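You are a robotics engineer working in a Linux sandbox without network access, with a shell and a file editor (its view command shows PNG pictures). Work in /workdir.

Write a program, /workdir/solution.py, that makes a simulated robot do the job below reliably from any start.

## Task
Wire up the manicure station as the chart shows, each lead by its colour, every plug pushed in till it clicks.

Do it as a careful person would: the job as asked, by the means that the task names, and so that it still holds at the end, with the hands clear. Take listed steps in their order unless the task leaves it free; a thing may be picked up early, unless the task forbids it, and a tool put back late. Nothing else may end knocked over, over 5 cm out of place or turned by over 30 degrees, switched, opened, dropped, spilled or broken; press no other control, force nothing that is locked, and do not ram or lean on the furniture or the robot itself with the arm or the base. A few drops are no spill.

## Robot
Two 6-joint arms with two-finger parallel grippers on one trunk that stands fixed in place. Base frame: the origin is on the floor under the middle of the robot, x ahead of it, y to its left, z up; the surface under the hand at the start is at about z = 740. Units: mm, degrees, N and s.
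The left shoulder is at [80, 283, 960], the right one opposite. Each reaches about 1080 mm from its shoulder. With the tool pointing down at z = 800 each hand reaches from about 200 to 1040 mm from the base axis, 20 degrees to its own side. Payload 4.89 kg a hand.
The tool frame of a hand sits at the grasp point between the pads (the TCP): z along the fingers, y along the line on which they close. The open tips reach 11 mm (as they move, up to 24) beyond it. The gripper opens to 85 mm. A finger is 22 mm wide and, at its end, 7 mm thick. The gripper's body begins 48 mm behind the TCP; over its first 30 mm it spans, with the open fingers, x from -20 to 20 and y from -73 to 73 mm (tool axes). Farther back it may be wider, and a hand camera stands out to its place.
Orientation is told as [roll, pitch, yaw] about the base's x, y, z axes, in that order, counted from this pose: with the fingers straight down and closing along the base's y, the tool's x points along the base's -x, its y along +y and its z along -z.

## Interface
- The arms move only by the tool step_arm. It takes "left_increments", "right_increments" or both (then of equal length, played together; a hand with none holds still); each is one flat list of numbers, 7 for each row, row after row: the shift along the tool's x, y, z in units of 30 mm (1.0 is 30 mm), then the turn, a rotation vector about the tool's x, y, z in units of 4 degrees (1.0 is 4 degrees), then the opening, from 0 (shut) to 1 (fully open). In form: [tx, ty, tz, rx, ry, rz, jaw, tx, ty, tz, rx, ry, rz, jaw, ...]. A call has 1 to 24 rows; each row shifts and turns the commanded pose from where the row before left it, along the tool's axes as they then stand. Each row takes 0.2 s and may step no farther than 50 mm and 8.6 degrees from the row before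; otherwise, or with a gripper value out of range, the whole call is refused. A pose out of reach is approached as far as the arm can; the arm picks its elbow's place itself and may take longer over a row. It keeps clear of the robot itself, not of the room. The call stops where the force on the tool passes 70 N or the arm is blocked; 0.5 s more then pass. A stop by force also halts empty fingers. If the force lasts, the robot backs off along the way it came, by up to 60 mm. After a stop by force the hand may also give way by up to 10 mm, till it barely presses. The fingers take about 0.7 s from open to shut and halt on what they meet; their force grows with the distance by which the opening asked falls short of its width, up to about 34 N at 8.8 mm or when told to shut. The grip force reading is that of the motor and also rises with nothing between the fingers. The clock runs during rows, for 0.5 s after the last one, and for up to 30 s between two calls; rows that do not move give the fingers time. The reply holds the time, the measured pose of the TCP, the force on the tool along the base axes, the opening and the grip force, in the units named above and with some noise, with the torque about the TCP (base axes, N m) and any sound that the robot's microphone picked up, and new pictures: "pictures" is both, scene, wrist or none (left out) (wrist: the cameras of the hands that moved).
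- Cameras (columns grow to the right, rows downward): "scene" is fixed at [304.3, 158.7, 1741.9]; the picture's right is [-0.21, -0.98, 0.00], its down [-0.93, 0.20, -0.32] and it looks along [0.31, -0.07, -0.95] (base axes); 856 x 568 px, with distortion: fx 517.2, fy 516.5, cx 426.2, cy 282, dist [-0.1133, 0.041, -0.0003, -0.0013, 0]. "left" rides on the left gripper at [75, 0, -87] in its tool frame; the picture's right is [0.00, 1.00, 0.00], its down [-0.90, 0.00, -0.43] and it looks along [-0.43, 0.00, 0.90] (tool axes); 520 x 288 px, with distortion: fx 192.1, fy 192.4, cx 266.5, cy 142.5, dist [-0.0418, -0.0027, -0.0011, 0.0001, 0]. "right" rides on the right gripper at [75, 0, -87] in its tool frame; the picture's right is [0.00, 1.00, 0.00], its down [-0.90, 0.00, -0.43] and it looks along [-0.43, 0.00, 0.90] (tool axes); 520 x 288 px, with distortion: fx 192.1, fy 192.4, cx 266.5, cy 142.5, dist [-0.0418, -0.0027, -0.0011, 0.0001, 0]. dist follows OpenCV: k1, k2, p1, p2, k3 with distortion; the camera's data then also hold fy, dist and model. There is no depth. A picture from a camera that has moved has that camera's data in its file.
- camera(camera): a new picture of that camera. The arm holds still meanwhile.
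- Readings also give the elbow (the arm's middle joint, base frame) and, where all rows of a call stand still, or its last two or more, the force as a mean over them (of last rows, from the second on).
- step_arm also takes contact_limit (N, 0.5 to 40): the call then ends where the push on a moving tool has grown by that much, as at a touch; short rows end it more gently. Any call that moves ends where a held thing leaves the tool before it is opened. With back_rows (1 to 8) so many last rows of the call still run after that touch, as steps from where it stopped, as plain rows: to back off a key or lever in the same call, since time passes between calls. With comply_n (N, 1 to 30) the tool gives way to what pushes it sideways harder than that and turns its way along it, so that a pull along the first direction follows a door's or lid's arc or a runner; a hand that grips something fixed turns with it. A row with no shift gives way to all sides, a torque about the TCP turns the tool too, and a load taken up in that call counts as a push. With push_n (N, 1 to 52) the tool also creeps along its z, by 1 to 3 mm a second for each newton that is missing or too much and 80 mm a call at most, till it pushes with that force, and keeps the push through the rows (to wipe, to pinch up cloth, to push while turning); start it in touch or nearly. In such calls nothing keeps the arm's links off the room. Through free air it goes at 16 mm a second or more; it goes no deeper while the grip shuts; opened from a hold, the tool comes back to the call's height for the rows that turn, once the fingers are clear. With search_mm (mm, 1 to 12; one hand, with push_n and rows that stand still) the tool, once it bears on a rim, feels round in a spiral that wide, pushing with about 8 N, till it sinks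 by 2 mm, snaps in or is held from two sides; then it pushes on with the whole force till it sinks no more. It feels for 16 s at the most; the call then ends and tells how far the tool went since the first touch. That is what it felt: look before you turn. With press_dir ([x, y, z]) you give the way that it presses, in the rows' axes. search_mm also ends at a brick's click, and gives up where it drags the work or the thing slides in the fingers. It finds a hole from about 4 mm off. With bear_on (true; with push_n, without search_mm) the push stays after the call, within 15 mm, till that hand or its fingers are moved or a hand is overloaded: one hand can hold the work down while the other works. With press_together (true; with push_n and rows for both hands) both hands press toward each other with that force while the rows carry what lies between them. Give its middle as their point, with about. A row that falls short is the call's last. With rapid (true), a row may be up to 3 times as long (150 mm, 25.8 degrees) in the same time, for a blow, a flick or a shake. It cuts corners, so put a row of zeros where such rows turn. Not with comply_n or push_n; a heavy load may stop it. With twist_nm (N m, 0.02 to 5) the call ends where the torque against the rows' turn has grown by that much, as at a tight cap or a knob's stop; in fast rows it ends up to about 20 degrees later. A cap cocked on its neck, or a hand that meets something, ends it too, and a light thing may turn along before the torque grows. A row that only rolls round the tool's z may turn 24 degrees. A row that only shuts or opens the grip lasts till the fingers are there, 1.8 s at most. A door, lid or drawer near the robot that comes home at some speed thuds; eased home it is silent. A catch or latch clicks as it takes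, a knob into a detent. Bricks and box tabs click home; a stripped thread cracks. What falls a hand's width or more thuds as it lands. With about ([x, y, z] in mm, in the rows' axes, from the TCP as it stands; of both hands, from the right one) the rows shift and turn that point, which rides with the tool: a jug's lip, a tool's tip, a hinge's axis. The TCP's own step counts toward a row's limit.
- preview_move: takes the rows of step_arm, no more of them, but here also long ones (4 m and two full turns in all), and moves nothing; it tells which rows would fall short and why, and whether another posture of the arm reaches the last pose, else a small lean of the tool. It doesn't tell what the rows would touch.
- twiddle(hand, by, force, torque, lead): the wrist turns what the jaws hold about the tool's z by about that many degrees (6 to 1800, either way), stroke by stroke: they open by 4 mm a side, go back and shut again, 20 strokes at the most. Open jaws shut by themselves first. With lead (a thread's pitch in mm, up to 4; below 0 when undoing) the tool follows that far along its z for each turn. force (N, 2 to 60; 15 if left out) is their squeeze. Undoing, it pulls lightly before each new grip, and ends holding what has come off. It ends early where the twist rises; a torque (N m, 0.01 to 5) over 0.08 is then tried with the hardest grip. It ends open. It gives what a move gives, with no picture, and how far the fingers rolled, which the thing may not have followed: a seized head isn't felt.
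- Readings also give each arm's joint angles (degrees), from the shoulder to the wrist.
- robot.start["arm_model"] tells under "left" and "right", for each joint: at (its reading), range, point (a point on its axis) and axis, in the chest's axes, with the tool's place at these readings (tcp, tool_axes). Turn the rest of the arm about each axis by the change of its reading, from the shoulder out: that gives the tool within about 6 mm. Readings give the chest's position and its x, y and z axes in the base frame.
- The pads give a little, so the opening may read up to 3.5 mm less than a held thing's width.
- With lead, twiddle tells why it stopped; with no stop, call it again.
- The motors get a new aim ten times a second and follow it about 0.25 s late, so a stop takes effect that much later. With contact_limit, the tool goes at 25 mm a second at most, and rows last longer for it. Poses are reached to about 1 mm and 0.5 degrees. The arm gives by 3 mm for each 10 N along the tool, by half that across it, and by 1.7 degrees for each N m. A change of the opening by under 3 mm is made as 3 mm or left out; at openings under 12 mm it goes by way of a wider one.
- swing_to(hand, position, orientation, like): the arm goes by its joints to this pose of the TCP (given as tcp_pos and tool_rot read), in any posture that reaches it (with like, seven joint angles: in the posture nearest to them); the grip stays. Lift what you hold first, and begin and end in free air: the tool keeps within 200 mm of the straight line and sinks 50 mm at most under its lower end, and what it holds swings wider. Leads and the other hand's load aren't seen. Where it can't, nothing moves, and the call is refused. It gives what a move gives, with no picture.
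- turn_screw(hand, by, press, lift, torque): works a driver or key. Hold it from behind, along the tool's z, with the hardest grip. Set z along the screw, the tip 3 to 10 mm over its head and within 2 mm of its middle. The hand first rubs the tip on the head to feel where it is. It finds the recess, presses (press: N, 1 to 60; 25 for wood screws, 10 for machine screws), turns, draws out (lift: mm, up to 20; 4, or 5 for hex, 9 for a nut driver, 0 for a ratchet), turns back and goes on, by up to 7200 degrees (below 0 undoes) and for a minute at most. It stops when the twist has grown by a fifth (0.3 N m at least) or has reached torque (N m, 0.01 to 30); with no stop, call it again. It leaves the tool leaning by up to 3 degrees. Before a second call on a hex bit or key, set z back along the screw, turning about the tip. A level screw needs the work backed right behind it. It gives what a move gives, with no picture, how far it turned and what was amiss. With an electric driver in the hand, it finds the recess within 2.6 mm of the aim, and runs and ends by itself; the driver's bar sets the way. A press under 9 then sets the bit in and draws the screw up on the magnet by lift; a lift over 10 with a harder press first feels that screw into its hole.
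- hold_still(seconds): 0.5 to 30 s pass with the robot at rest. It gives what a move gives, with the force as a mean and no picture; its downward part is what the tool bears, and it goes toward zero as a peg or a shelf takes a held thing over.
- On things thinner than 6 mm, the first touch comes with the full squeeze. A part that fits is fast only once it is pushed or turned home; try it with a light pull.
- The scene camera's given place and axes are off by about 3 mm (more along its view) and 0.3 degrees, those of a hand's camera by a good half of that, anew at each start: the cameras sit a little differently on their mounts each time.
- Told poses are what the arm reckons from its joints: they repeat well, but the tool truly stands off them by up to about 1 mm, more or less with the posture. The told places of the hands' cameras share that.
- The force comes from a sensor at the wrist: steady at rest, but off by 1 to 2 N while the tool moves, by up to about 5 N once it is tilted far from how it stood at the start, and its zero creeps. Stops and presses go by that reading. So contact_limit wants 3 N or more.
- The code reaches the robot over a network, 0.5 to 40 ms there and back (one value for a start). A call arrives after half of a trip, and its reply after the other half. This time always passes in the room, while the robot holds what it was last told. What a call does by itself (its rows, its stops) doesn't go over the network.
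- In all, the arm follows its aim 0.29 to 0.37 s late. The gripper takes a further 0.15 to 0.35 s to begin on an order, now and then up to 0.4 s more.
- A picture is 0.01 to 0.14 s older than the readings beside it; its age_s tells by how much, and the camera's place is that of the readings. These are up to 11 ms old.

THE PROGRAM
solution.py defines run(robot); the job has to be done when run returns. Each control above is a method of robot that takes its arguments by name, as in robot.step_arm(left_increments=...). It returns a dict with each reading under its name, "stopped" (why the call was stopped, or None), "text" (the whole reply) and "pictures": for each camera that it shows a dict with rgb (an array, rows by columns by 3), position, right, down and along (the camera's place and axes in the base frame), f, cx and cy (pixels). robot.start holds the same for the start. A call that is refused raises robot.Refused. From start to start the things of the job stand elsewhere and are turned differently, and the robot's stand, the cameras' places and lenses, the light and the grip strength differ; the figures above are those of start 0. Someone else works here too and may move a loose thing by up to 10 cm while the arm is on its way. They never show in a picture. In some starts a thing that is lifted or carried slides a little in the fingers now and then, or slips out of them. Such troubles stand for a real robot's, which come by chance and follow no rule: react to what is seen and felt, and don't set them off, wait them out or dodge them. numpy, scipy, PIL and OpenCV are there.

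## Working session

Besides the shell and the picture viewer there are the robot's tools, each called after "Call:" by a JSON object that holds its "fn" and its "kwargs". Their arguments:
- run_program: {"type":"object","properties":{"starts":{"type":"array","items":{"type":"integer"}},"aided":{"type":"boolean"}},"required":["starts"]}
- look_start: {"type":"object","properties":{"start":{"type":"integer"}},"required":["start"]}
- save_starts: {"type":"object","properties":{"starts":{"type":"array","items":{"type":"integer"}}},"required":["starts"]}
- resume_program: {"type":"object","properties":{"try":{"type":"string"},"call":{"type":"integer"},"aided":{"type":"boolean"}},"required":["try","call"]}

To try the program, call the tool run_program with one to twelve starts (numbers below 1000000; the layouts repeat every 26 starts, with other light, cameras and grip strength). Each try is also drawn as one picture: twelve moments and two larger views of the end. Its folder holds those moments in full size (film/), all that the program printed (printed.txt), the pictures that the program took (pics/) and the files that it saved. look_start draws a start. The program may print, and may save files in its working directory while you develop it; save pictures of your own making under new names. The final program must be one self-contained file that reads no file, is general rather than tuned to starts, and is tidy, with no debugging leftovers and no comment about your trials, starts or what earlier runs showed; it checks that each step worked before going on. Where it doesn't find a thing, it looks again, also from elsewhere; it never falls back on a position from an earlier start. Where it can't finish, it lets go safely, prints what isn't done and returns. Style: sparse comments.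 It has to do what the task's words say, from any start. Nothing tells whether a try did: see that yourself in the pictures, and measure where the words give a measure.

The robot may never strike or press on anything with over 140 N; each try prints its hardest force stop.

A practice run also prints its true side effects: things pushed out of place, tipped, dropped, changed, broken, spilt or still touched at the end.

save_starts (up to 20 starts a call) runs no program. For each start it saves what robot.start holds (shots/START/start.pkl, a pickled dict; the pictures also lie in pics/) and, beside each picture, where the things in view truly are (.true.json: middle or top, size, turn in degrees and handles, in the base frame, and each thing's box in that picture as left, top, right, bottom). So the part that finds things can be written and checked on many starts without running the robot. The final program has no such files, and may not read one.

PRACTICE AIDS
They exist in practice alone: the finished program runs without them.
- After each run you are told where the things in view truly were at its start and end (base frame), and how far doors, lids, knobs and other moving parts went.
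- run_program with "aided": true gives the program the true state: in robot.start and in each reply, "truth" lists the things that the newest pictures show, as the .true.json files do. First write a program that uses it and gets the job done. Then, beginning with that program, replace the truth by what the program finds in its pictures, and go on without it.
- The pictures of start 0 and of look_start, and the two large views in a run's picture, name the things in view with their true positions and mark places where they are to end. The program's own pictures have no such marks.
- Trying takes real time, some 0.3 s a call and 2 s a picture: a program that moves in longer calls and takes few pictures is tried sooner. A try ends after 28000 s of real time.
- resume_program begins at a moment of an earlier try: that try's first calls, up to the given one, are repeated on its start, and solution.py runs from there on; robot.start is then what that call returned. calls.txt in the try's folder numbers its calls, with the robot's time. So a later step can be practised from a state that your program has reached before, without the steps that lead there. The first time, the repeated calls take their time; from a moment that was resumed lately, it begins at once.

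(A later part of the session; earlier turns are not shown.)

```bash
cd /workdir; awk -F'[[ ]' '$2>=150 && $2<=215' runs/010_start0/log.txt | grep -v loose | cut -c1-420; echo; awk -F'[[ ]' '$2>=120 && $2<=150' runs/010_start14/log.txt | grep -v "] loose" | cut -c1-420; echo; grep -E "job|grips|relay|SETB" runs/010_start5/log.txt | cut -c1-130 | tail -56
```

```text
[151 t218] close purple <619.3,138.2 19.5 s0.91>
[155 t223] down body [-0.3 -0.6 -0.1] [1.1 0.5 0.8]
[156 t225] shut 13.2
[159 t229] gap power hub <752.6,88.5 -0.2 s0.63> 12.8 seat [ 3.9 -1.8 -0.1] 0.99
[164 t235] push [-8.6  0.3  0.4] [-11.2   1.    1. ] 
[166 t237] push [-7.3  0.1  0.3] [-18.2   1.6   3.4] 
[168 t239] push [-6.4  0.4  0.5] [-23.5   0.6   4.6] 
[170 t256] search time: 256.4
[172 t258] stopped stopped in row 3 (left hand): the force on the tool changed by as much as was asked; the commanded pose now li
[175 t264] SETBACK the purple plug did not click into the power hub
[176 t266] job <598.2,221.8 49.0 s0.87> purple curing lamp POWER
[179 t272] inspect curing lamp <751.7,385.5 -0.7 s0.93>
[180 t275] close purple <597.6,222.7 48.3 s0.90>
[184 t280] down body [-0.1  0.3 -0.1] [ 0.4 -0.8  0.3]
[185 t282] shut 12.8
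[188 t287] gap curing lamp <750.8,385.5 -0.7 s0.63> 12.8 seat [ 2.2 -1.3 -2.7] 0.99
[193 t293] push [-7.3  0.   0.2] [-6.  -0.5  1.6] 
[195 t295] heard snap
[195 t295] push [-2.6 -0.   0.2] [-9.6  0.4  1.4] snap
[200 t302] job <564.9,361.3 12.7 s0.95> yellow ring light POWER
[202 t307] inspect ring light <751.6,245.2 -0.3 s0.89>
[203 t309] close yellow <563.7,361.8 13.0 s0.93>
[207 t314] down body [ 0.   0.1 -0.6] [0.6 0.8 0.1]
[208 t316] shut 12.8
[211 t321] gap ring light <750.6,240.8 -0.3 s0.56> 12.8 seat [ 3.7 -2.3 -0.4] 0.98
[215 t326] push [-8.  -0.3  0.1] [-5.6 -0.5  2. ] 

[123 t182] job <782.1,50.8 15.7 s0.83> red drill unit POWER
[125 t186] inspect drill unit <851.2,-137.6 0.1 s0.93>
[126 t188] close red <782.6,50.4 15.8 s0.75>
[126 t188] grips [('body', 0.5), ('loose', 4.1), ('loose', 5.1), ('loose', 5.2)] 0.0
[131 t195] down body [-0.2  0.  -0.2] [0.5 0.  0.4]
[132 t196] shut 12.8
[135 t202] gap drill unit <851.0,-137.9 0.1 s0.60> 12.8 seat [ 1.7  0.4 -3.5] 0.96
[140 t207] push [-8.9  0.1  0.4] [-8.3 -0.5  1.2] 
[142 t210] push [-6.2  0.1  0.6] [-21.1  -3.5   3.6] 
[144 t227] search time: 226.9
[146 t229] stopped stopped in row 4 (right hand): the force on the tool changed by as much as was asked; the commanded pose now l
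[149 t233] SETBACK the red plug did not click into the drill unit
[150 t235] job <718.1,-147.0 -38.6 s0.92> blue drill unit PEDAL

[148 t215] grips [('body', 0.0), ('body', 0.5), ('loose', 4.1), ('loose', 5.1)] 0.0
[171 t243] job <742.1,-53.4 -34.6 s0.75> green power hub SHAKER
[174 t250] grips [('cable', 8.1), ('cable', 8.3), ('cable', 8.5), ('cable', 8.7)] 50.0
[174 t250] relay [729.5 -82.3 746.5] 50.0
[189 t271] job <730.4,-71.4 3.7 s0.82> green power hub SHAKER
[192 t278] grips [('loose', 6.0), ('loose', 6.7), ('cable', 6.9), ('cable', 7.1)] 0.0
[192 t278] relay [729.5 -87.3 746.5] 0.0
[206 t296] job <731.3,-85.2 -3.6 s0.86> green power hub SHAKER
[209 t305] grips [('body', 0.0), ('body', 0.5), ('loose', 4.1), ('loose', 5.1)] 0.0
[229 t331] job <720.9,362.6 5.2 s0.95> yellow ring light POWER
[232 t337] grips [('body', 0.0), ('body', 0.5), ('loose', 4.0), ('loose', 5.0)] 0.0
[251 t363] job <742.5,275.4 65.9 s0.80> yellow power hub LIGHT
[254 t371] grips [('loose', 4.2), ('loose', 5.0), ('loose', 5.7), ('loose', 5.8)] 0.0
[254 t371] relay [741.5 275.9 746.5] 0.0
[268 t391] job <753.6,272.6 57.7 s0.80> yellow power hub LIGHT
[271 t398] grips [('loose', 4.7), ('loose', 5.0), ('loose', 5.7), ('loose', 5.8)] 0.0
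[271 t398] relay [753.5 273.7 746.5] 0.0
[284 t417] job <760.1,270.1 53.0 s0.83> yellow power hub LIGHT
[287 t425] grips [('loose', 4.7), ('loose', 5.5), ('loose', 5.7), ('loose', 5.8)] 0.0
[287 t425] relay [761.5 271.1 746.5] 0.0
[302 t445] job <768.1,268.6 44.1 s0.85> yellow power hub LIGHT
[305 t452] grips [('loose', 4.7), ('loose', 5.7), ('loose', 5.7), ('loose', 6.0)] 0.0
[305 t452] relay [769.5 268.7 746.5] 0.0
[318 t470] job <774.8,265.7 43.7 s0.84> yellow power hub LIGHT
[321 t478] grips [('loose', 4.7), ('loose', 5.7), ('loose', 5.8), ('loose', 6.5)] 0.0
[321 t478] relay [773.5 266.7 746.5] 0.0
[334 t497] job <779.1,264.6 40.1 s0.85> yellow power hub LIGHT
[337 t504] grips [('loose', 4.7), ('loose', 5.7), ('loose', 6.5), ('cable', 27.2)] 0.0
[337 t504] relay [777.5 265.4 746.5] 0.0
[351 t523] job <783.2,264.0 38.2 s0.84> yellow power hub LIGHT
[354 t531] grips [('loose', 5.7), ('loose', 6.5), ('cable', 7.5), ('cable', 27.5)] 0.0
[354 t531] relay [781.5 264.5 746.5] 0.0
[368 t551] job <784.2,261.6 23.4 s0.84> yellow power hub LIGHT
[371 t559] grips [('loose', 4.7), ('loose', 5.7), ('loose', 6.4), ('cable', 7.5)] 0.0
[371 t559] relay [781.5 262.6 746.5] 0.0
[384 t578] job <786.3,260.5 35.0 s0.82> yellow power hub LIGHT
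[387 t585] grips [('loose', 5.7), ('loose', 6.4), ('cable', 27.0), ('cable', 27.8)] 0.0
[387 t585] relay [781.5 261.8 746.5] 0.0
[402 t605] job <784.5,260.1 24.1 s0.82> yellow power hub LIGHT
[405 t612] grips [('loose', 4.7), ('loose', 5.7), ('loose', 6.5), ('cable', 7.7)] 0.0
[405 t612] relay [781.5 261.4 746.5] 0.0
[419 t630] job <785.3,258.5 34.0 s0.84> yellow power hub LIGHT
[422 t639] grips [('loose', 5.7), ('loose', 6.5), ('cable', 25.5), ('cable', 27.9)] 0.0
[422 t639] relay [781.5 259.5 746.5] 0.0
[436 t658] job <784.5,259.0 21.6 s0.83> yellow power hub LIGHT
[439 t664] grips [('loose', 4.7), ('loose', 5.7), ('loose', 6.5), ('cable', 7.7)] 0.0
[439 t664] relay [781.5 260.3 746.5] 0.0
[454 t684] job <785.3,258.7 28.0 s0.82> yellow power hub LIGHT
[457 t690] grips [('loose', 5.7), ('loose', 6.5), ('cable', 26.7), ('cable', 27.7)] 0.0
[457 t690] relay [781.5 259.6 746.5] 0.0
[472 t710] job <784.0,258.3 21.9 s0.84> yellow power hub LIGHT
[475 t718] grips [('loose', 4.7), ('loose', 5.7), ('loose', 6.5), ('cable', 7.7)] 0.0
[475 t718] relay [781.5 259.5 746.5] 0.0
[490 t738] job <790.8,256.4 30.2 s0.84> yellow power hub LIGHT
[493 t747] grips [('loose', 5.7), ('loose', 6.5), ('cable', 23.6), ('cable', 28.0)] 0.0
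[493 t747] relay [781.5 256.8 746.5] 0.0
```

```bash
cd /workdir && ls && wc -l src/* && cat mk.sh
```

```text
camt.py
dev.py
e1.py
e2.py
e3.py
lib0.py
mk.sh
mont.py
pics
runs
shots
solution.py
src
start0
t1.py
t2.py
t3.py
t4.py
v
  189 src/a_geom.py
   76 src/b_devices.py
   85 src/c_faces.py
  125 src/d_plugs.py
   92 src/e_arm.py
  126 src/f_grips.py
  296 src/g_task.py
   31 src/z_debug.py
 1020 total
#!/bin/bash
cd /workdir
python - "$@" <<'P'
import glob,sys
fs=sorted(glob.glob('src/[a-y]_*.py'))+([] if 'final' in sys.argv else sorted(glob.glob('src/z_*.py')))
import re
parts=[open(f).read().strip('\n') for f in fs]
open('solution.py','w').write('\n\n\n'.join(parts)+'\n')
compile(open('solution.py').read(),'s','exec')
P
```

```bash
cd /workdir && cat src/a_geom.py src/b_devices.py src/c_faces.py
```

```text
"""Wire up the manicure station: five leads, ten plugs, each pushed in till it clicks."""
from collections import Counter, namedtuple
from dataclasses import dataclass
from functools import cached_property

import cv2
import numpy as np
from scipy import ndimage, optimize
from scipy.spatial.transform import Rotation

TABLE = 740.0
UP = np.array([0.0, 0.0, 1.0])
FINGERS_DOWN = np.diag([-1.0, 1.0, -1.0])
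FULL_OPENING = 85.0
PAD_HALF = 11.0

# log(red/green) and log(blue/green) of each lead, against the table's colour
LEAD_TINTS = {"purple": (0.42, 0.87), "yellow": (0.15, -1.2), "green": (-0.79, -0.36),
              "red": (1.14, 0.17), "blue": (-0.48, 0.72)}


def heading(yaw):
    return np.array([np.cos(np.radians(yaw)), np.sin(np.radians(yaw)), 0.0])


def frame(yaw):
    """Rows: ahead, left and up for something that points along yaw."""
    return np.array([heading(yaw), heading(yaw + 90), UP])


def orientation(roll, pitch, yaw):
    return Rotation.from_euler("xyz", [roll, pitch, yaw], degrees=True).as_matrix() @ FINGERS_DOWN


def wrap(angle):
    return (angle + 180) % 360 - 180


def lattice(xs, ys, zs):
    return np.stack(np.meshgrid(xs, ys, zs, indexing="ij"), -1).astype(float)


def corners(xs, ys, zs):
    return lattice(xs, ys, zs).reshape(-1, 3)


def tip_reach(opening):
    """How far the finger tips stand beyond the TCP."""
    return np.sqrt(57.0 ** 2 - (opening / 2 - 5) ** 2) - 32.6


@dataclass
class Pose:
    """A place and a heading, with how well they matched the pictures."""
    place: np.ndarray
    yaw: float
    score: float = 0.0

    def at(self, points):
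        return self.place + np.asarray(points) @ frame(self.yaw)

    def local(self, points):
        return (np.asarray(points) - self.place) @ frame(self.yaw).T


class View:
    """A picture together with the camera that took it."""

    def __init__(self, picture, tcp=None, tool=None, opening=FULL_OPENING, shift=(0, 0, 0)):
        self.rgb = np.asarray(picture["rgb"], np.float32)
        self.axes = np.array([picture[k] for k in ("right", "down", "along")], float)
        self.position = np.asarray(picture["position"], float) + np.asarray(shift) @ self.axes
        self.focal = np.array([picture["f"], picture.get("fy", picture["f"])])
        self.centre = np.array([picture["cx"], picture["cy"]]) - 0.5
        self.dist = np.asarray(picture.get("dist", np.zeros(5)), float)
        self.tcp, self.tool, self.opening = tcp, tool, opening
        self.grey = self.rgb.mean(2)
        self.clear = self._clear_of_gripper()
        colour = (cv2.GaussianBlur(self.rgb, (0, 0), 0.65) + 2) / self._table_colour()
        self.tint = np.log(colour[..., [0, 2]] / colour[..., [1]]).astype(np.float32)
        self.light = colour.mean(2).astype(np.float32)

    @cached_property
    def leads(self):
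        """For each colour, how far each pixel's tint goes from the table's toward it: about 1 on that lead."""
        images = {}
        for colour, (red, blue) in LEAD_TINTS.items():
            size = red ** 2 + blue ** 2
            along, across = self.tint @ [red, blue] / size, np.abs(self.tint @ [-blue, red]) / size
            images[colour] = np.clip(along - 2.5 * np.maximum(across - 0.1 - 0.15 * along, 0), 0, 1).astype(np.float32)
        return images

    def other_leads(self, colour):
        return np.max([image for other, image in self.leads.items() if other != colour], 0)

    @cached_property
    def uncovered(self):
        leads = ndimage.binary_opening(self.other_leads(None) > 0.5)
        return self.clear * ~ndimage.binary_dilation(leads, iterations=2)

    def project(self, points):
        q = (np.asarray(points) - self.position) @ self.axes.T
        depth = np.maximum(q[..., 2], 1.0)
        x, y = np.clip(q[..., 0] / depth, -1.9, 1.9), np.clip(q[..., 1] / depth, -1.2, 1.2)
        k1, k2, p1, p2, k3 = self.dist
        r = x * x + y * y
        radial = 1 + r * (k1 + r * (k2 + r * k3))
        u = x * radial + 2 * p1 * x * y + p2 * (r + 2 * x * x)
        v = y * radial + p1 * (r + 2 * y * y) + 2 * p2 * x * y
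        return np.stack([u, v], -1) * self.focal + self.centre

    def from_tool(self, points):
        return self.tcp + np.asarray(points) @ self.tool.T

    def sample(self, image, points):
        return read_pixels(image, self.project(points))

    def _clear_of_gripper(self):
        clear = np.ones(self.grey.shape, np.uint8)
        if self.tcp is not None:
            half, tip = self.opening / 2, tip_reach(self.opening)
            for side in (-1, 1):
                pad = np.vstack([corners((-11, 11), (half, half + 7), (tip, tip - 38)),
                                 corners((-11, 11), (half + 15,), (tip - 10, tip - 38))])
                link = np.vstack([corners((-14, 14), (half + 5, half + 30), (tip - 38,)),
                                  corners((-14, 16), (7 + half * 0.2, 56 + half * 0.3), (-66,))])
                palm = corners((-17, 18), (0, 28), (-58, -70))
                for part in (pad, link, palm):
                    outline = self.project(self.from_tool(part * [1, side, 1]))
                    cv2.fillConvexPoly(clear, cv2.convexHull(outline.round().astype(np.int32)), 0)
            clear = cv2.erode(clear, np.ones((3, 3), np.uint8))
        return clear.astype(np.float32)

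    def _table_colour(self):
        """The commonest light, slightly warm colour: the table top."""
        pixels = cv2.blur(self.rgb, (5, 5))[::3, ::3][self.clear[::3, ::3] > 0] + 1
        pixels = pixels[pixels.mean(1) > 0.55 * np.percentile(pixels.mean(1), 90)]
        tint = np.log(pixels[:, [0, 2]] / pixels[:, [1]])
        counts, *edges = np.histogram2d(*tint.T, bins=(40, 50), range=((-0.2, 0.3), (-0.55, 0.05)))
        peak = np.unravel_index(ndimage.gaussian_filter(counts, 1.5).argmax(), counts.shape)
        near = np.linalg.norm(tint - [e[i] + 0.006 for e, i in zip(edges, peak)], axis=1) < 0.05
        return np.median(pixels[near] if near.any() else pixels, 0)


def read_pixels(image, pixels):
    flat = np.asarray(pixels, np.float32).reshape(-1, 2)
    grid = np.zeros((-(-len(flat) // 512) * 512, 2), np.float32)
    grid[:len(flat)] = flat
    values = cv2.remap(image, grid.reshape(-1, 512, 2), None, cv2.INTER_LINEAR)
    return values.reshape(len(grid), -1)[:len(flat)].reshape(pixels.shape[:-1] + image.shape[2:])


def finger_edges(view):
    """Points on the outline of the open pads, in the tool frame, with their edge's direction."""
    half = view.opening / 2
    edges = (((-11, half, -18), (-11, half, 6), 10),
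             ((-5, half - 0.3, 10.5), (6, half - 0.3, 10.5), 7),
             ((11, half + 0.8, 9.3), (11, half + 3, 9.3), 5))
    for side in (-1, 1):
        for start, end, count in edges:
            start, end = np.array(start) * [1, side, 1], np.array(end) * [1, side, 1]
            for share in np.linspace(0, 1, count):
                yield start + share * (end - start), end - start


def camera_shift(views):
    """Where a hand camera truly sits, in its own axes, from the outline of the open fingers."""
    steps = np.arange(-9, 9.1, 0.25)
    rows = []
    for view in views:
        for point, direction in finger_edges(view):
            place = view.from_tool(point)
            pixel = view.project(place)
            tangent = view.project(view.from_tool(point + 0.01 * direction)) - pixel
            normal = np.array([tangent[1], -tangent[0]]) / np.linalg.norm(tangent)
            inside = view.project(view.from_tool([0, np.sign(point[1]) * (view.opening / 2 + 3), -10]))
            normal *= np.sign(normal @ (pixel - inside))
            slope = ndimage.gaussian_filter1d(read_pixels(view.grey, pixel + np.outer(steps, normal)), 3, order=1)
            peak = np.argmax(slope)
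            if 4 <= peak < len(steps) - 4 and slope[peak] > 0.02 * np.percentile(view.grey[::8, ::8], 70):
                top = np.maximum(slope[peak - 4:peak + 5] - 0.6 * slope[peak], 0)
                moves = [normal @ (view.project(place - axis) - pixel) for axis in view.axes]
                rows.append(moves + [top @ steps[peak - 4:peak + 5] / top.sum()])
    if len(rows) < 20:
        return np.zeros(3)
    rows = np.array(rows)
    fit = optimize.least_squares(lambda s: np.append(rows[:, :3] @ s - rows[:, 3], s / 5), np.zeros(3),
                                 loss="soft_l1", f_scale=0.25)
    return fit.x
SOCKET_Z = TABLE + 30
LABEL_HEIGHT = 45.0
DEPTH = 110.0

# tint: log(red/green) and log(blue/green) against the table; light: range of brightness against the table
Kind = namedtuple("Kind", "width height depth tint light sockets")
KINDS = {
    "curing lamp": Kind(140, 76, 110, (-0.02, 0.10), (0.55, 3.0), ((-47.5, "POWER"),)),
    "ring light": Kind(70, 55, 110, (-0.02, 0.09), (0.0, 0.42), ((0, "POWER"),)),
    "power hub": Kind(165, 55, 110, (-0.02, 0.18), (0.24, 0.8), ((60, "LAMP"), (20, "LIGHT"), (-20, "SHAKER"), (-60, "DRILL"))),
    "polish shaker": Kind(74, 56, 110, (-0.4, 0.05), (0.4, 3.0), ((0, "POWER"),)),
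    "drill unit": Kind(118, 60, 110, (0.19, 0.11), (0.5, 3.0), ((28, "POWER"), (-28, "PEDAL"))),
    "foot pedal": Kind(70, 55, 50, (-0.02, 0.09), (0.0, 0.5), ((0, "SIGNAL"),)),
}


def likeness(view, kind):
    tint, light = (cv2.medianBlur(image, 5) for image in (view.tint, view.light))
    spread = (0.07 + 0.15 * abs(kind.tint[0]), 0.065)
    hue = np.exp(-0.5 * (((tint - kind.tint) / spread) ** 2).sum(2))
    low, high = kind.light
    return (hue * np.clip((light - low) / 0.1 + 0.5, 0, 1) * np.clip((high - light) / 0.1 + 0.5, 0, 1)).astype(np.float32)


def plan_map(views, images, points):
    """The images' values at these points, the nearer views counting more."""
    total, weight = 0, 1e-3
    for view, image in zip(views, images):
        seen = view.sample(view.clear, points) * (300 / np.linalg.norm(points - view.position, axis=-1)) ** 4
        total, weight = total + seen * view.sample(image, points), weight + seen
    return (total / weight).astype(np.float32)


def device_candidates(views, kind, cell=3.0):
    """Places where something of this colour and size stands; a pose is the foot of its front's middle."""
    xs, ys = np.arange(600, 1200, cell), np.arange(-620, 660, cell)
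    plane = lattice(xs, ys, TABLE)[:, :, 0]
    matches = [likeness(view, kind) for view in views]
    foot, top = (plan_map(views, matches, plane + UP * height) for height in (0, kind.height))
    offsets = np.arange(-50, 51) * cell
    yaws = np.arange(-21, 22, 3)
    scores = []
    for yaw in yaws:
        local = lattice(offsets, offsets, 0)[:, :, 0] @ frame(yaw).T
        ahead, aside = local[..., 0], np.abs(local[..., 1]) - kind.width / 2

        def mean_over(image, start, end, beside=False):
            part = (ahead >= start) & (ahead < end) & ((aside >= 0) & (aside < 12) if beside else aside < 0)
            return cv2.filter2D(image, -1, (part / part.sum()).astype(np.float32), borderType=cv2.BORDER_CONSTANT)

        scores.append(mean_over(top, 0, kind.depth) - 0.7 * mean_over(top, 0, kind.depth, True)
                      - 0.3 * mean_over(top, DEPTH, DEPTH + 15)
                      + 0.5 * (mean_over(foot, 0, 25) - mean_over(foot, -20, 0)))
    best, turn = np.max(scores, 0), np.argmax(scores, 0)
    peaks = np.argwhere((best == ndimage.maximum_filter(best, 25)) & (best > 0.15))
    found = [Pose(np.array([xs[i], ys[j], TABLE]), float(yaws[turn[i, j]]), float(best[i, j])) for i, j in peaks]
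    return sorted(found, key=lambda pose: -pose.score)[:4]


def find_devices(views):
    """The best choice of candidates that keeps the devices in their order, from left to right."""
    rows = [((), 0.0)]
    for name, kind in KINDS.items():
        candidates = device_candidates(views, kind)
        longer = list(rows)
        for chosen, score in rows:
            for pose in candidates:
                if all(apart(KINDS[other], placed, kind, pose) for other, placed in chosen):
                    longer.append((chosen + ((name, pose),), score + pose.score))
        rows = sorted(longer, key=lambda row: -row[1])[:40]
    return dict(rows[0][0])


def apart(left_kind, left, right_kind, right):
    ahead, aside = abs(left.place[0] - right.place[0]), left.place[1] - right.place[1]
    return aside > (left_kind.width + right_kind.width) / 2 - 12 or (aside > -30 and ahead > DEPTH - 10)
PRINT_PROUD = 1.8
WINDOW_ASIDE = np.arange(18.0, -18.5, -1)
WINDOW_UP = np.arange(51.0, 19.5, -1)


def socket_pattern(label, dark):
    """A socket under its label as it shows on a dark or a light front."""
    fine = 4
    canvas = np.zeros((len(WINDOW_UP) * fine, len(WINDOW_ASIDE) * fine), np.float32)
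    text = np.zeros((80, 400), np.uint8)
    cv2.putText(text, label, (10, 60), cv2.FONT_HERSHEY_SIMPLEX, 1.8, 1, 7)
    text = text[ndimage.find_objects(text)[0]].astype(np.float32)
    width, height = 122, 2 * round(min(7.5, 34 / len(label)) * fine / 2)
    top, left = int((WINDOW_UP[0] + 0.5 - LABEL_HEIGHT) * fine) - height // 2, (canvas.shape[1] - width) // 2
    canvas[top:top + height, left:left + width] = cv2.resize(text, (width, height), interpolation=cv2.INTER_AREA)
    canvas *= 1.0 if dark else -0.5
    rows, columns = np.indices(canvas.shape) / fine + 0.5 / fine - 0.5
    radius = np.hypot(rows - (WINDOW_UP[0] + TABLE - SOCKET_Z), columns - WINDOW_ASIDE[0])
    canvas[radius < 4.0] = 0.6 if dark else 0.0
    canvas[radius < 3.2] = -0.5 if dark else -1.2
    pattern = cv2.resize(canvas, None, fx=1 / fine, fy=1 / fine, interpolation=cv2.INTER_AREA)
    return cv2.GaussianBlur(pattern, (0, 0), 0.8)


def peak_offset(values, index):
    if not 0 < index < len(values) - 1:
        return 0.0
    before, top, after = values[index - 1:index + 2]
    return float(np.clip(0.5 * (before - after) / min(before - 2 * top + after, -1e-9), -0.5, 0.5))


def match_front(views, kind, guess, ahead, aside):
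    """Slide a front's labels and sockets over the pictures, up to so far ahead and aside."""
    aheads, asides = np.arange(-ahead, ahead + 0.5), np.arange(aside, -aside - 0.5, -1)
    strip_aside = np.arange(aside + WINDOW_ASIDE[0], -aside - WINDOW_ASIDE[0] - 0.5, -1)
    grid = lattice(aheads, strip_aside, WINDOW_UP).swapaxes(1, 2)
    both, in_picture, in_pattern = np.zeros((3, len(aheads), len(asides)))
    whole = 0
    for view in views:
        usable = view.uncovered
        shade = np.log(view.grey + 3)
        shade -= cv2.GaussianBlur(shade * usable, (0, 0), 8) / (cv2.GaussianBlur(usable, (0, 0), 8) + 1e-3)
        for offset, label in kind.sockets:
            pattern = socket_pattern(label, kind.light[1] < 1)
            points = guess.at(grid + [-PRINT_PROUD, offset, 0])
            seen, image = view.sample(usable, points), view.sample(shade, points)

            def total(strips, kernel=np.ones_like(pattern)):
                return np.array([cv2.matchTemplate(strip, kernel, cv2.TM_CCORR)[0] for strip in strips])

            count, image_sum, pattern_sum = total(seen) + 1e-3, total(seen * image), total(seen, pattern)
            both += total(seen * image, pattern) - image_sum * pattern_sum / count
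            in_picture += total(seen * image ** 2) - image_sum ** 2 / count
            in_pattern += total(seen, pattern ** 2) - pattern_sum ** 2 / count
            whole = max(whole, pattern.var() * pattern.size)
    scores = both / np.sqrt(np.maximum(in_picture, 0.5) * np.maximum(in_pattern, 0.5 * whole))
    i, j = np.unravel_index(scores.argmax(), scores.shape)
    shift = [aheads[i] + peak_offset(scores[:, j], i), asides[j] - peak_offset(scores[i], j), 0]
    return Pose(guess.at(shift), guess.yaw, float(scores[i, j]))


def turn_front(views, kind, pose, span):
    """Turn a front about its sockets till its lower edge shows sharpest."""
    pivot = np.array([0, np.mean([offset for offset, _ in kind.sockets]), 0])
    strip = lattice(0, np.arange(-kind.width / 2 + 5, kind.width / 2 - 4), np.arange(-7, 8, 0.5))[0].swapaxes(0, 1)
    yaws = pose.yaw + np.arange(-span, span + 0.5)
    poses = [Pose(pose.at(pivot) - pivot @ frame(yaw), yaw, pose.score) for yaw in yaws]
    sharpness = np.zeros(len(yaws))
    for view in views:
        usable, shade = view.uncovered, np.log(view.rgb + 3)
        for i, turned in enumerate(poses):
            points = turned.at(strip)
            seen = view.sample(usable, points).min(0)
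            steps = np.einsum("rck,c->rk", np.diff(view.sample(shade, points), axis=0), seen) / len(seen)
            sharpness[i] += (steps ** 2).sum()
    i = sharpness.argmax()
    yaw = yaws[i] + peak_offset(sharpness, i)
    return Pose(pose.at(pivot) - pivot @ frame(yaw), float(yaw), pose.score)


def fit_front(views, kind, guess, reach=16, span=14):
    pose = match_front(views, kind, guess, reach, reach)
    for turn in (span, 3):
        pose = match_front(views, kind, turn_front(views, kind, pose, turn), 4, 4)
    return pose
```

```bash
cd /workdir && cat src/d_plugs.py src/e_arm.py
```

```text
PLUG_HALF = 6.5
BODY_HALF = 14.0
PLUG_Z = TABLE + PLUG_HALF
CABLE_Z = TABLE + 2.0
PINS = {"purple": 10.0, "yellow": 10.0, "green": 10.0, "red": 10.0, "blue": 30.0}
BODY = np.vstack([corners((-x, x), (-y, y), (-z, z)) for x, y, z in ((14, 4.8, 4.8), (12.3, 6.5, 4.8), (12.3, 4.8, 6.5))])
SLEEVE = np.vstack([corners((-BODY_HALF,), (-3, 3), (-3, 3)), corners((-BODY_HALF - 11,), (-2, 2), (-2, 2))])


def distance_outside(pixels, outline):
    """Signed distance from each pixel to the convex hull of the outline's points."""
    hull = outline[cv2.convexHull(outline.astype(np.float32), returnPoints=False)[:, 0]]
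    edges = np.roll(hull, -1, 0) - hull
    normals = np.stack([edges[:, 1], -edges[:, 0]], 1) / (np.linalg.norm(edges, axis=1, keepdims=True) + 1e-9)
    return (pixels @ normals.T - (hull * normals).sum(1)).max(-1)


class Silhouette:
    """One lead's colour in one picture, round a place where its plug may be."""

    def __init__(self, view, colour, place, radius=36, held=None):
        self.view = view
        own = view.leads[colour]
        pixels = np.indices(own.shape)[::-1].transpose(1, 2, 0).astype(float)
        ring = place + np.array([heading(yaw) * radius + UP * z for yaw in range(0, 360, 30) for z in (-7, 7)])
        near = (distance_outside(pixels, view.project(ring)) < 0) & (bool(held) | (view.clear > 0))
        near &= ~ndimage.binary_dilation(view.other_leads(colour) > np.maximum(own, 0.4))
        if held:
            near &= distance_outside(pixels, view.project(held.at(corners((-BODY_HALF, -60), (-4, 4), 0)))) > 0
        level = np.percentile(own[near], 93) if near.any() else 1.0
        self.pixels = pixels[near]
        self.values = np.clip((own[near] / max(level, 0.5) - 0.15) / 0.7, 0, 1)
        self.area = self.values.sum()

    def misfit(self, to_world):
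        outside = np.minimum(*(distance_outside(self.pixels, self.view.project(to_world(part)))
                               for part in (BODY, SLEEVE)))
        return np.clip(0.5 - outside / 3, 0, 1) - self.values


def minimise(misfit, start):
    """Least squares in millimetres and degrees, with slopes taken over a fifth of one."""
    def slopes(values):
        return np.stack([misfit(values + step) - misfit(values - step) for step in 0.1 * np.eye(len(start))], 1) / 0.2

    return optimize.least_squares(misfit, np.array(start, float), slopes, max_nfev=20, xtol=1e-5, ftol=1e-4)


def fit_plug(views, colour, place):
    """Fit a plug lying on the table; its pose is the middle of its body and the way its pin points."""
    shapes = sorted((Silhouette(view, colour, place) for view in views), key=lambda shape: -shape.area)
    shapes = [shape for shape in shapes[:2] if shape.area > 15]
    if not shapes:
        return None

    def misfit(guess):
        pose = Pose(np.array([guess[0], guess[1], PLUG_Z]), guess[2])
        return np.concatenate([shape.misfit(pose.at) for shape in shapes])

    axis = min(range(0, 180, 15), key=lambda yaw: (misfit([*place[:2], yaw]) ** 2).sum())
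    area = sum(shape.area for shape in shapes)
    fits = [minimise(misfit, [*place[:2], axis + turn]) for turn in (0, 180)]
    poses = [Pose(np.array([*fit.x[:2], PLUG_Z]), wrap(fit.x[2]), 1 - 2 * fit.cost / area) for fit in fits]
    view = shapes[0].view
    tail = lattice(np.arange(-36, -21, 2), np.arange(-5, 6), -2)[:, :, 0]
    return max(poses, key=lambda pose: pose.score + 0.1 * view.sample(view.leads[colour], pose.at(tail)).max(1).mean())


def find_plugs(views, colour, xs, ys):
    """The plugs of a colour that lie on the table between these bounds, best first."""
    plane = lattice(np.arange(*xs, 2.0), np.arange(*ys, 2.0), PLUG_Z)[:, :, 0]
    mass = cv2.GaussianBlur(plan_map(views, [view.leads[colour] for view in views], plane), (0, 0), 2.5)
    peaks = np.argwhere((mass == ndimage.maximum_filter(mass, 9)) & (mass > 0.38))
    peaks = sorted(peaks, key=lambda peak: -mass[tuple(peak)])[:6]
    poses = [pose for pose in (fit_plug(views, colour, plane[tuple(peak)]) for peak in peaks) if pose]
    found = []
    for pose in sorted(poses, key=lambda pose: -pose.score):
        if pose.score > 0.35 and all(np.linalg.norm(pose.place - other.place) > 12 for other in found):
            found.append(pose)
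    return found


def pitched(points, angle):
    return np.asarray(points) @ Rotation.from_euler("y", -angle, degrees=True).as_matrix().T


def fit_held_plug(view, colour, meant):
    """How far ahead of and above its meant pose a held plug sits, how far its pin tips up, and the match."""
    shape = Silhouette(view, colour, meant.place, 28, meant)
    if shape.area < 100:
        return np.zeros(3), 0.0

    def misfit(guess):
        ahead, up, pitch, aside = guess
        outline = shape.misfit(lambda part: meant.at(pitched(part, pitch) + [ahead, aside, up]))
        return np.append(outline, guess * [0.25, 0.5, 0.12, 0.5])

    fit = minimise(misfit, np.zeros(4))
    return fit.x[:3], 1 - 2 * fit.cost / shape.area


def fit_seated_plug(view, colour, socket):
    """The gap between a socket and the body of the plug in it, and the match."""
    shape = Silhouette(view, colour, socket.at([-BODY_HALF - 3, 0, 0]), 25)
    if shape.area < 15:
        return 0.0, 0.0
    fit = minimise(lambda guess: np.append(shape.misfit(lambda part: socket.at(part - [BODY_HALF + guess[0], guess[1], 0])),
                                           guess * 0.2), np.zeros(2))
    return fit.x[0], (1 - 2 * fit.cost / shape.area) * (abs(fit.x[1]) < 6)


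def trace_cable(view, colour, plug):
    """Poses along the cable behind a plug, each heading toward the plug."""
    place, yaw = plug.at([-BODY_HALF - 10, 0, -2]), plug.yaw
    turns = np.arange(-24, 25, 3)
    trace = []
    for _ in range(18):
        lines = np.array([place - np.outer(np.arange(2, 16, 2), heading(yaw + turn)) for turn in turns])
        seen = view.sample(view.leads[colour] * view.clear, lines).mean(1)
        best = np.argmax(seen - 0.003 * np.abs(turns))
        yaw += turns[best]
        place = place - 6 * heading(yaw)
        place[2] = max(place[2] - 0.5, CABLE_Z)
        trace.append(Pose(place, wrap(yaw), float(seen[best])))
    return trace
class Setback(Exception):
    """A step did not work as meant."""


class Arm:
    def __init__(self, robot, side):
        self.robot, self.side = robot, side
        self.outward = 1 if side == "left" else -1
        self.shift = np.zeros(3)
        self.heard = ""
        self.read(robot.start)
        self.aim, self.aim_tool, self.jaw = self.tcp, self.tool, min(self.opening / FULL_OPENING, 1.0)

    def read(self, reply):
        self.tcp = np.array(reply[self.side + "_tcp_pos"], float)
        self.tool = orientation(*reply[self.side + "_tool_rot"])
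        self.force = np.array(reply[self.side + "_wrist_force"], float)
        self.opening = reply[self.side + "_grip_width"]
        self.heard += str(reply.get("heard") or "")
        self.picture = (reply.get("pictures") or {}).get(self.side)

    def rows_needed(self, place, tool, step):
        turn = Rotation.from_matrix(self.aim_tool.T @ tool).magnitude()
        return max(1, int(np.ceil(max(np.linalg.norm(place - self.aim) / step, np.degrees(turn) / 8))))

    def rows_to(self, place, tool, count):
        """Rows that lead straight from the commanded pose to this one, which becomes the commanded pose."""
        turn = Rotation.from_matrix(self.aim_tool.T @ tool).as_rotvec() / count
        rows = []
        for i in range(count):
            axes = self.aim_tool @ Rotation.from_rotvec(turn * i).as_matrix()
            rows.append([*(axes.T @ (place - self.aim) / count / 30), *(np.degrees(turn) / 4), self.jaw])
        self.aim, self.aim_tool = np.array(place, float), tool
        return rows

    def move(self, place=None, tool=None, jaw=None, **options):
        if jaw is not None:
            self.jaw = float(jaw)
        goal = (self.aim if place is None else place, self.aim_tool if tool is None else tool)
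        return drive({self: goal}, **options)

    def travel(self, place=None, tool=None, jaw=None, **options):
        """A move through free air, which has to arrive."""
        place, tool = self.aim if place is None else place, self.aim_tool if tool is None else tool
        for slack in (1.6, 2.5, 4.0):
            stopped = self.move(place, tool, jaw, **options)
            if stopped:
                raise Setback(f"the {self.side} arm was stopped: {stopped}")
            turn = np.degrees(Rotation.from_matrix(self.tool.T @ tool).magnitude())
            if max(np.linalg.norm(self.tcp - place), 1.5 * turn) < slack:
                return
            self.aim, self.aim_tool = self.tcp, self.tool
        raise Setback(f"the {self.side} arm does not reach its aim")

    def settle(self, place, tool=None):
        self.travel(place, tool)
        for _ in range(2):
            if np.linalg.norm(place - self.tcp) > 0.7:
                self.move(self.aim + 0.8 * (place - self.tcp))

    def holds(self, low, high):
        return low < self.opening < high

    def look(self, place=None, tool=None, jaw=None, **options):
        self.travel(place, tool, jaw, rest=1, pictures="wrist", **options)
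        return self.view()

    def view(self):
        picture = self.picture or self.robot.camera(camera=self.side)["pictures"][self.side]
        return View(picture, self.tcp, self.tool, self.opening, self.shift)


def drive(goals, step=45.0, rest=0, pictures=None, **options):
    """Move one arm or both in straight lines; returns why the move was stopped, if it was."""
    count = max(arm.rows_needed(*goal, step) for arm, goal in goals.items())
    rows = {arm: arm.rows_to(*goal, count) + [[0] * 6 + [arm.jaw]] * rest for arm, goal in goals.items()}
    for first in range(0, count + rest, 24):
        call = {arm.side + "_increments": [float(x) for row in rows[arm][first:first + 24] for x in row]
                for arm in goals}
        if pictures and first + 24 >= count + rest:
            call["pictures"] = pictures
        try:
            reply = next(iter(goals)).robot.step_arm(**call, **options)
        except next(iter(goals)).robot.Refused as refusal:
            reply = dict(next(iter(goals)).robot.hold_still(seconds=0.5), stopped=str(refusal))
        for arm in goals:
            arm.read(reply)
            if reply["stopped"]:
                arm.aim, arm.aim_tool = arm.tcp, arm.tool
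        if reply["stopped"]:
            return reply["stopped"]
    return None
```

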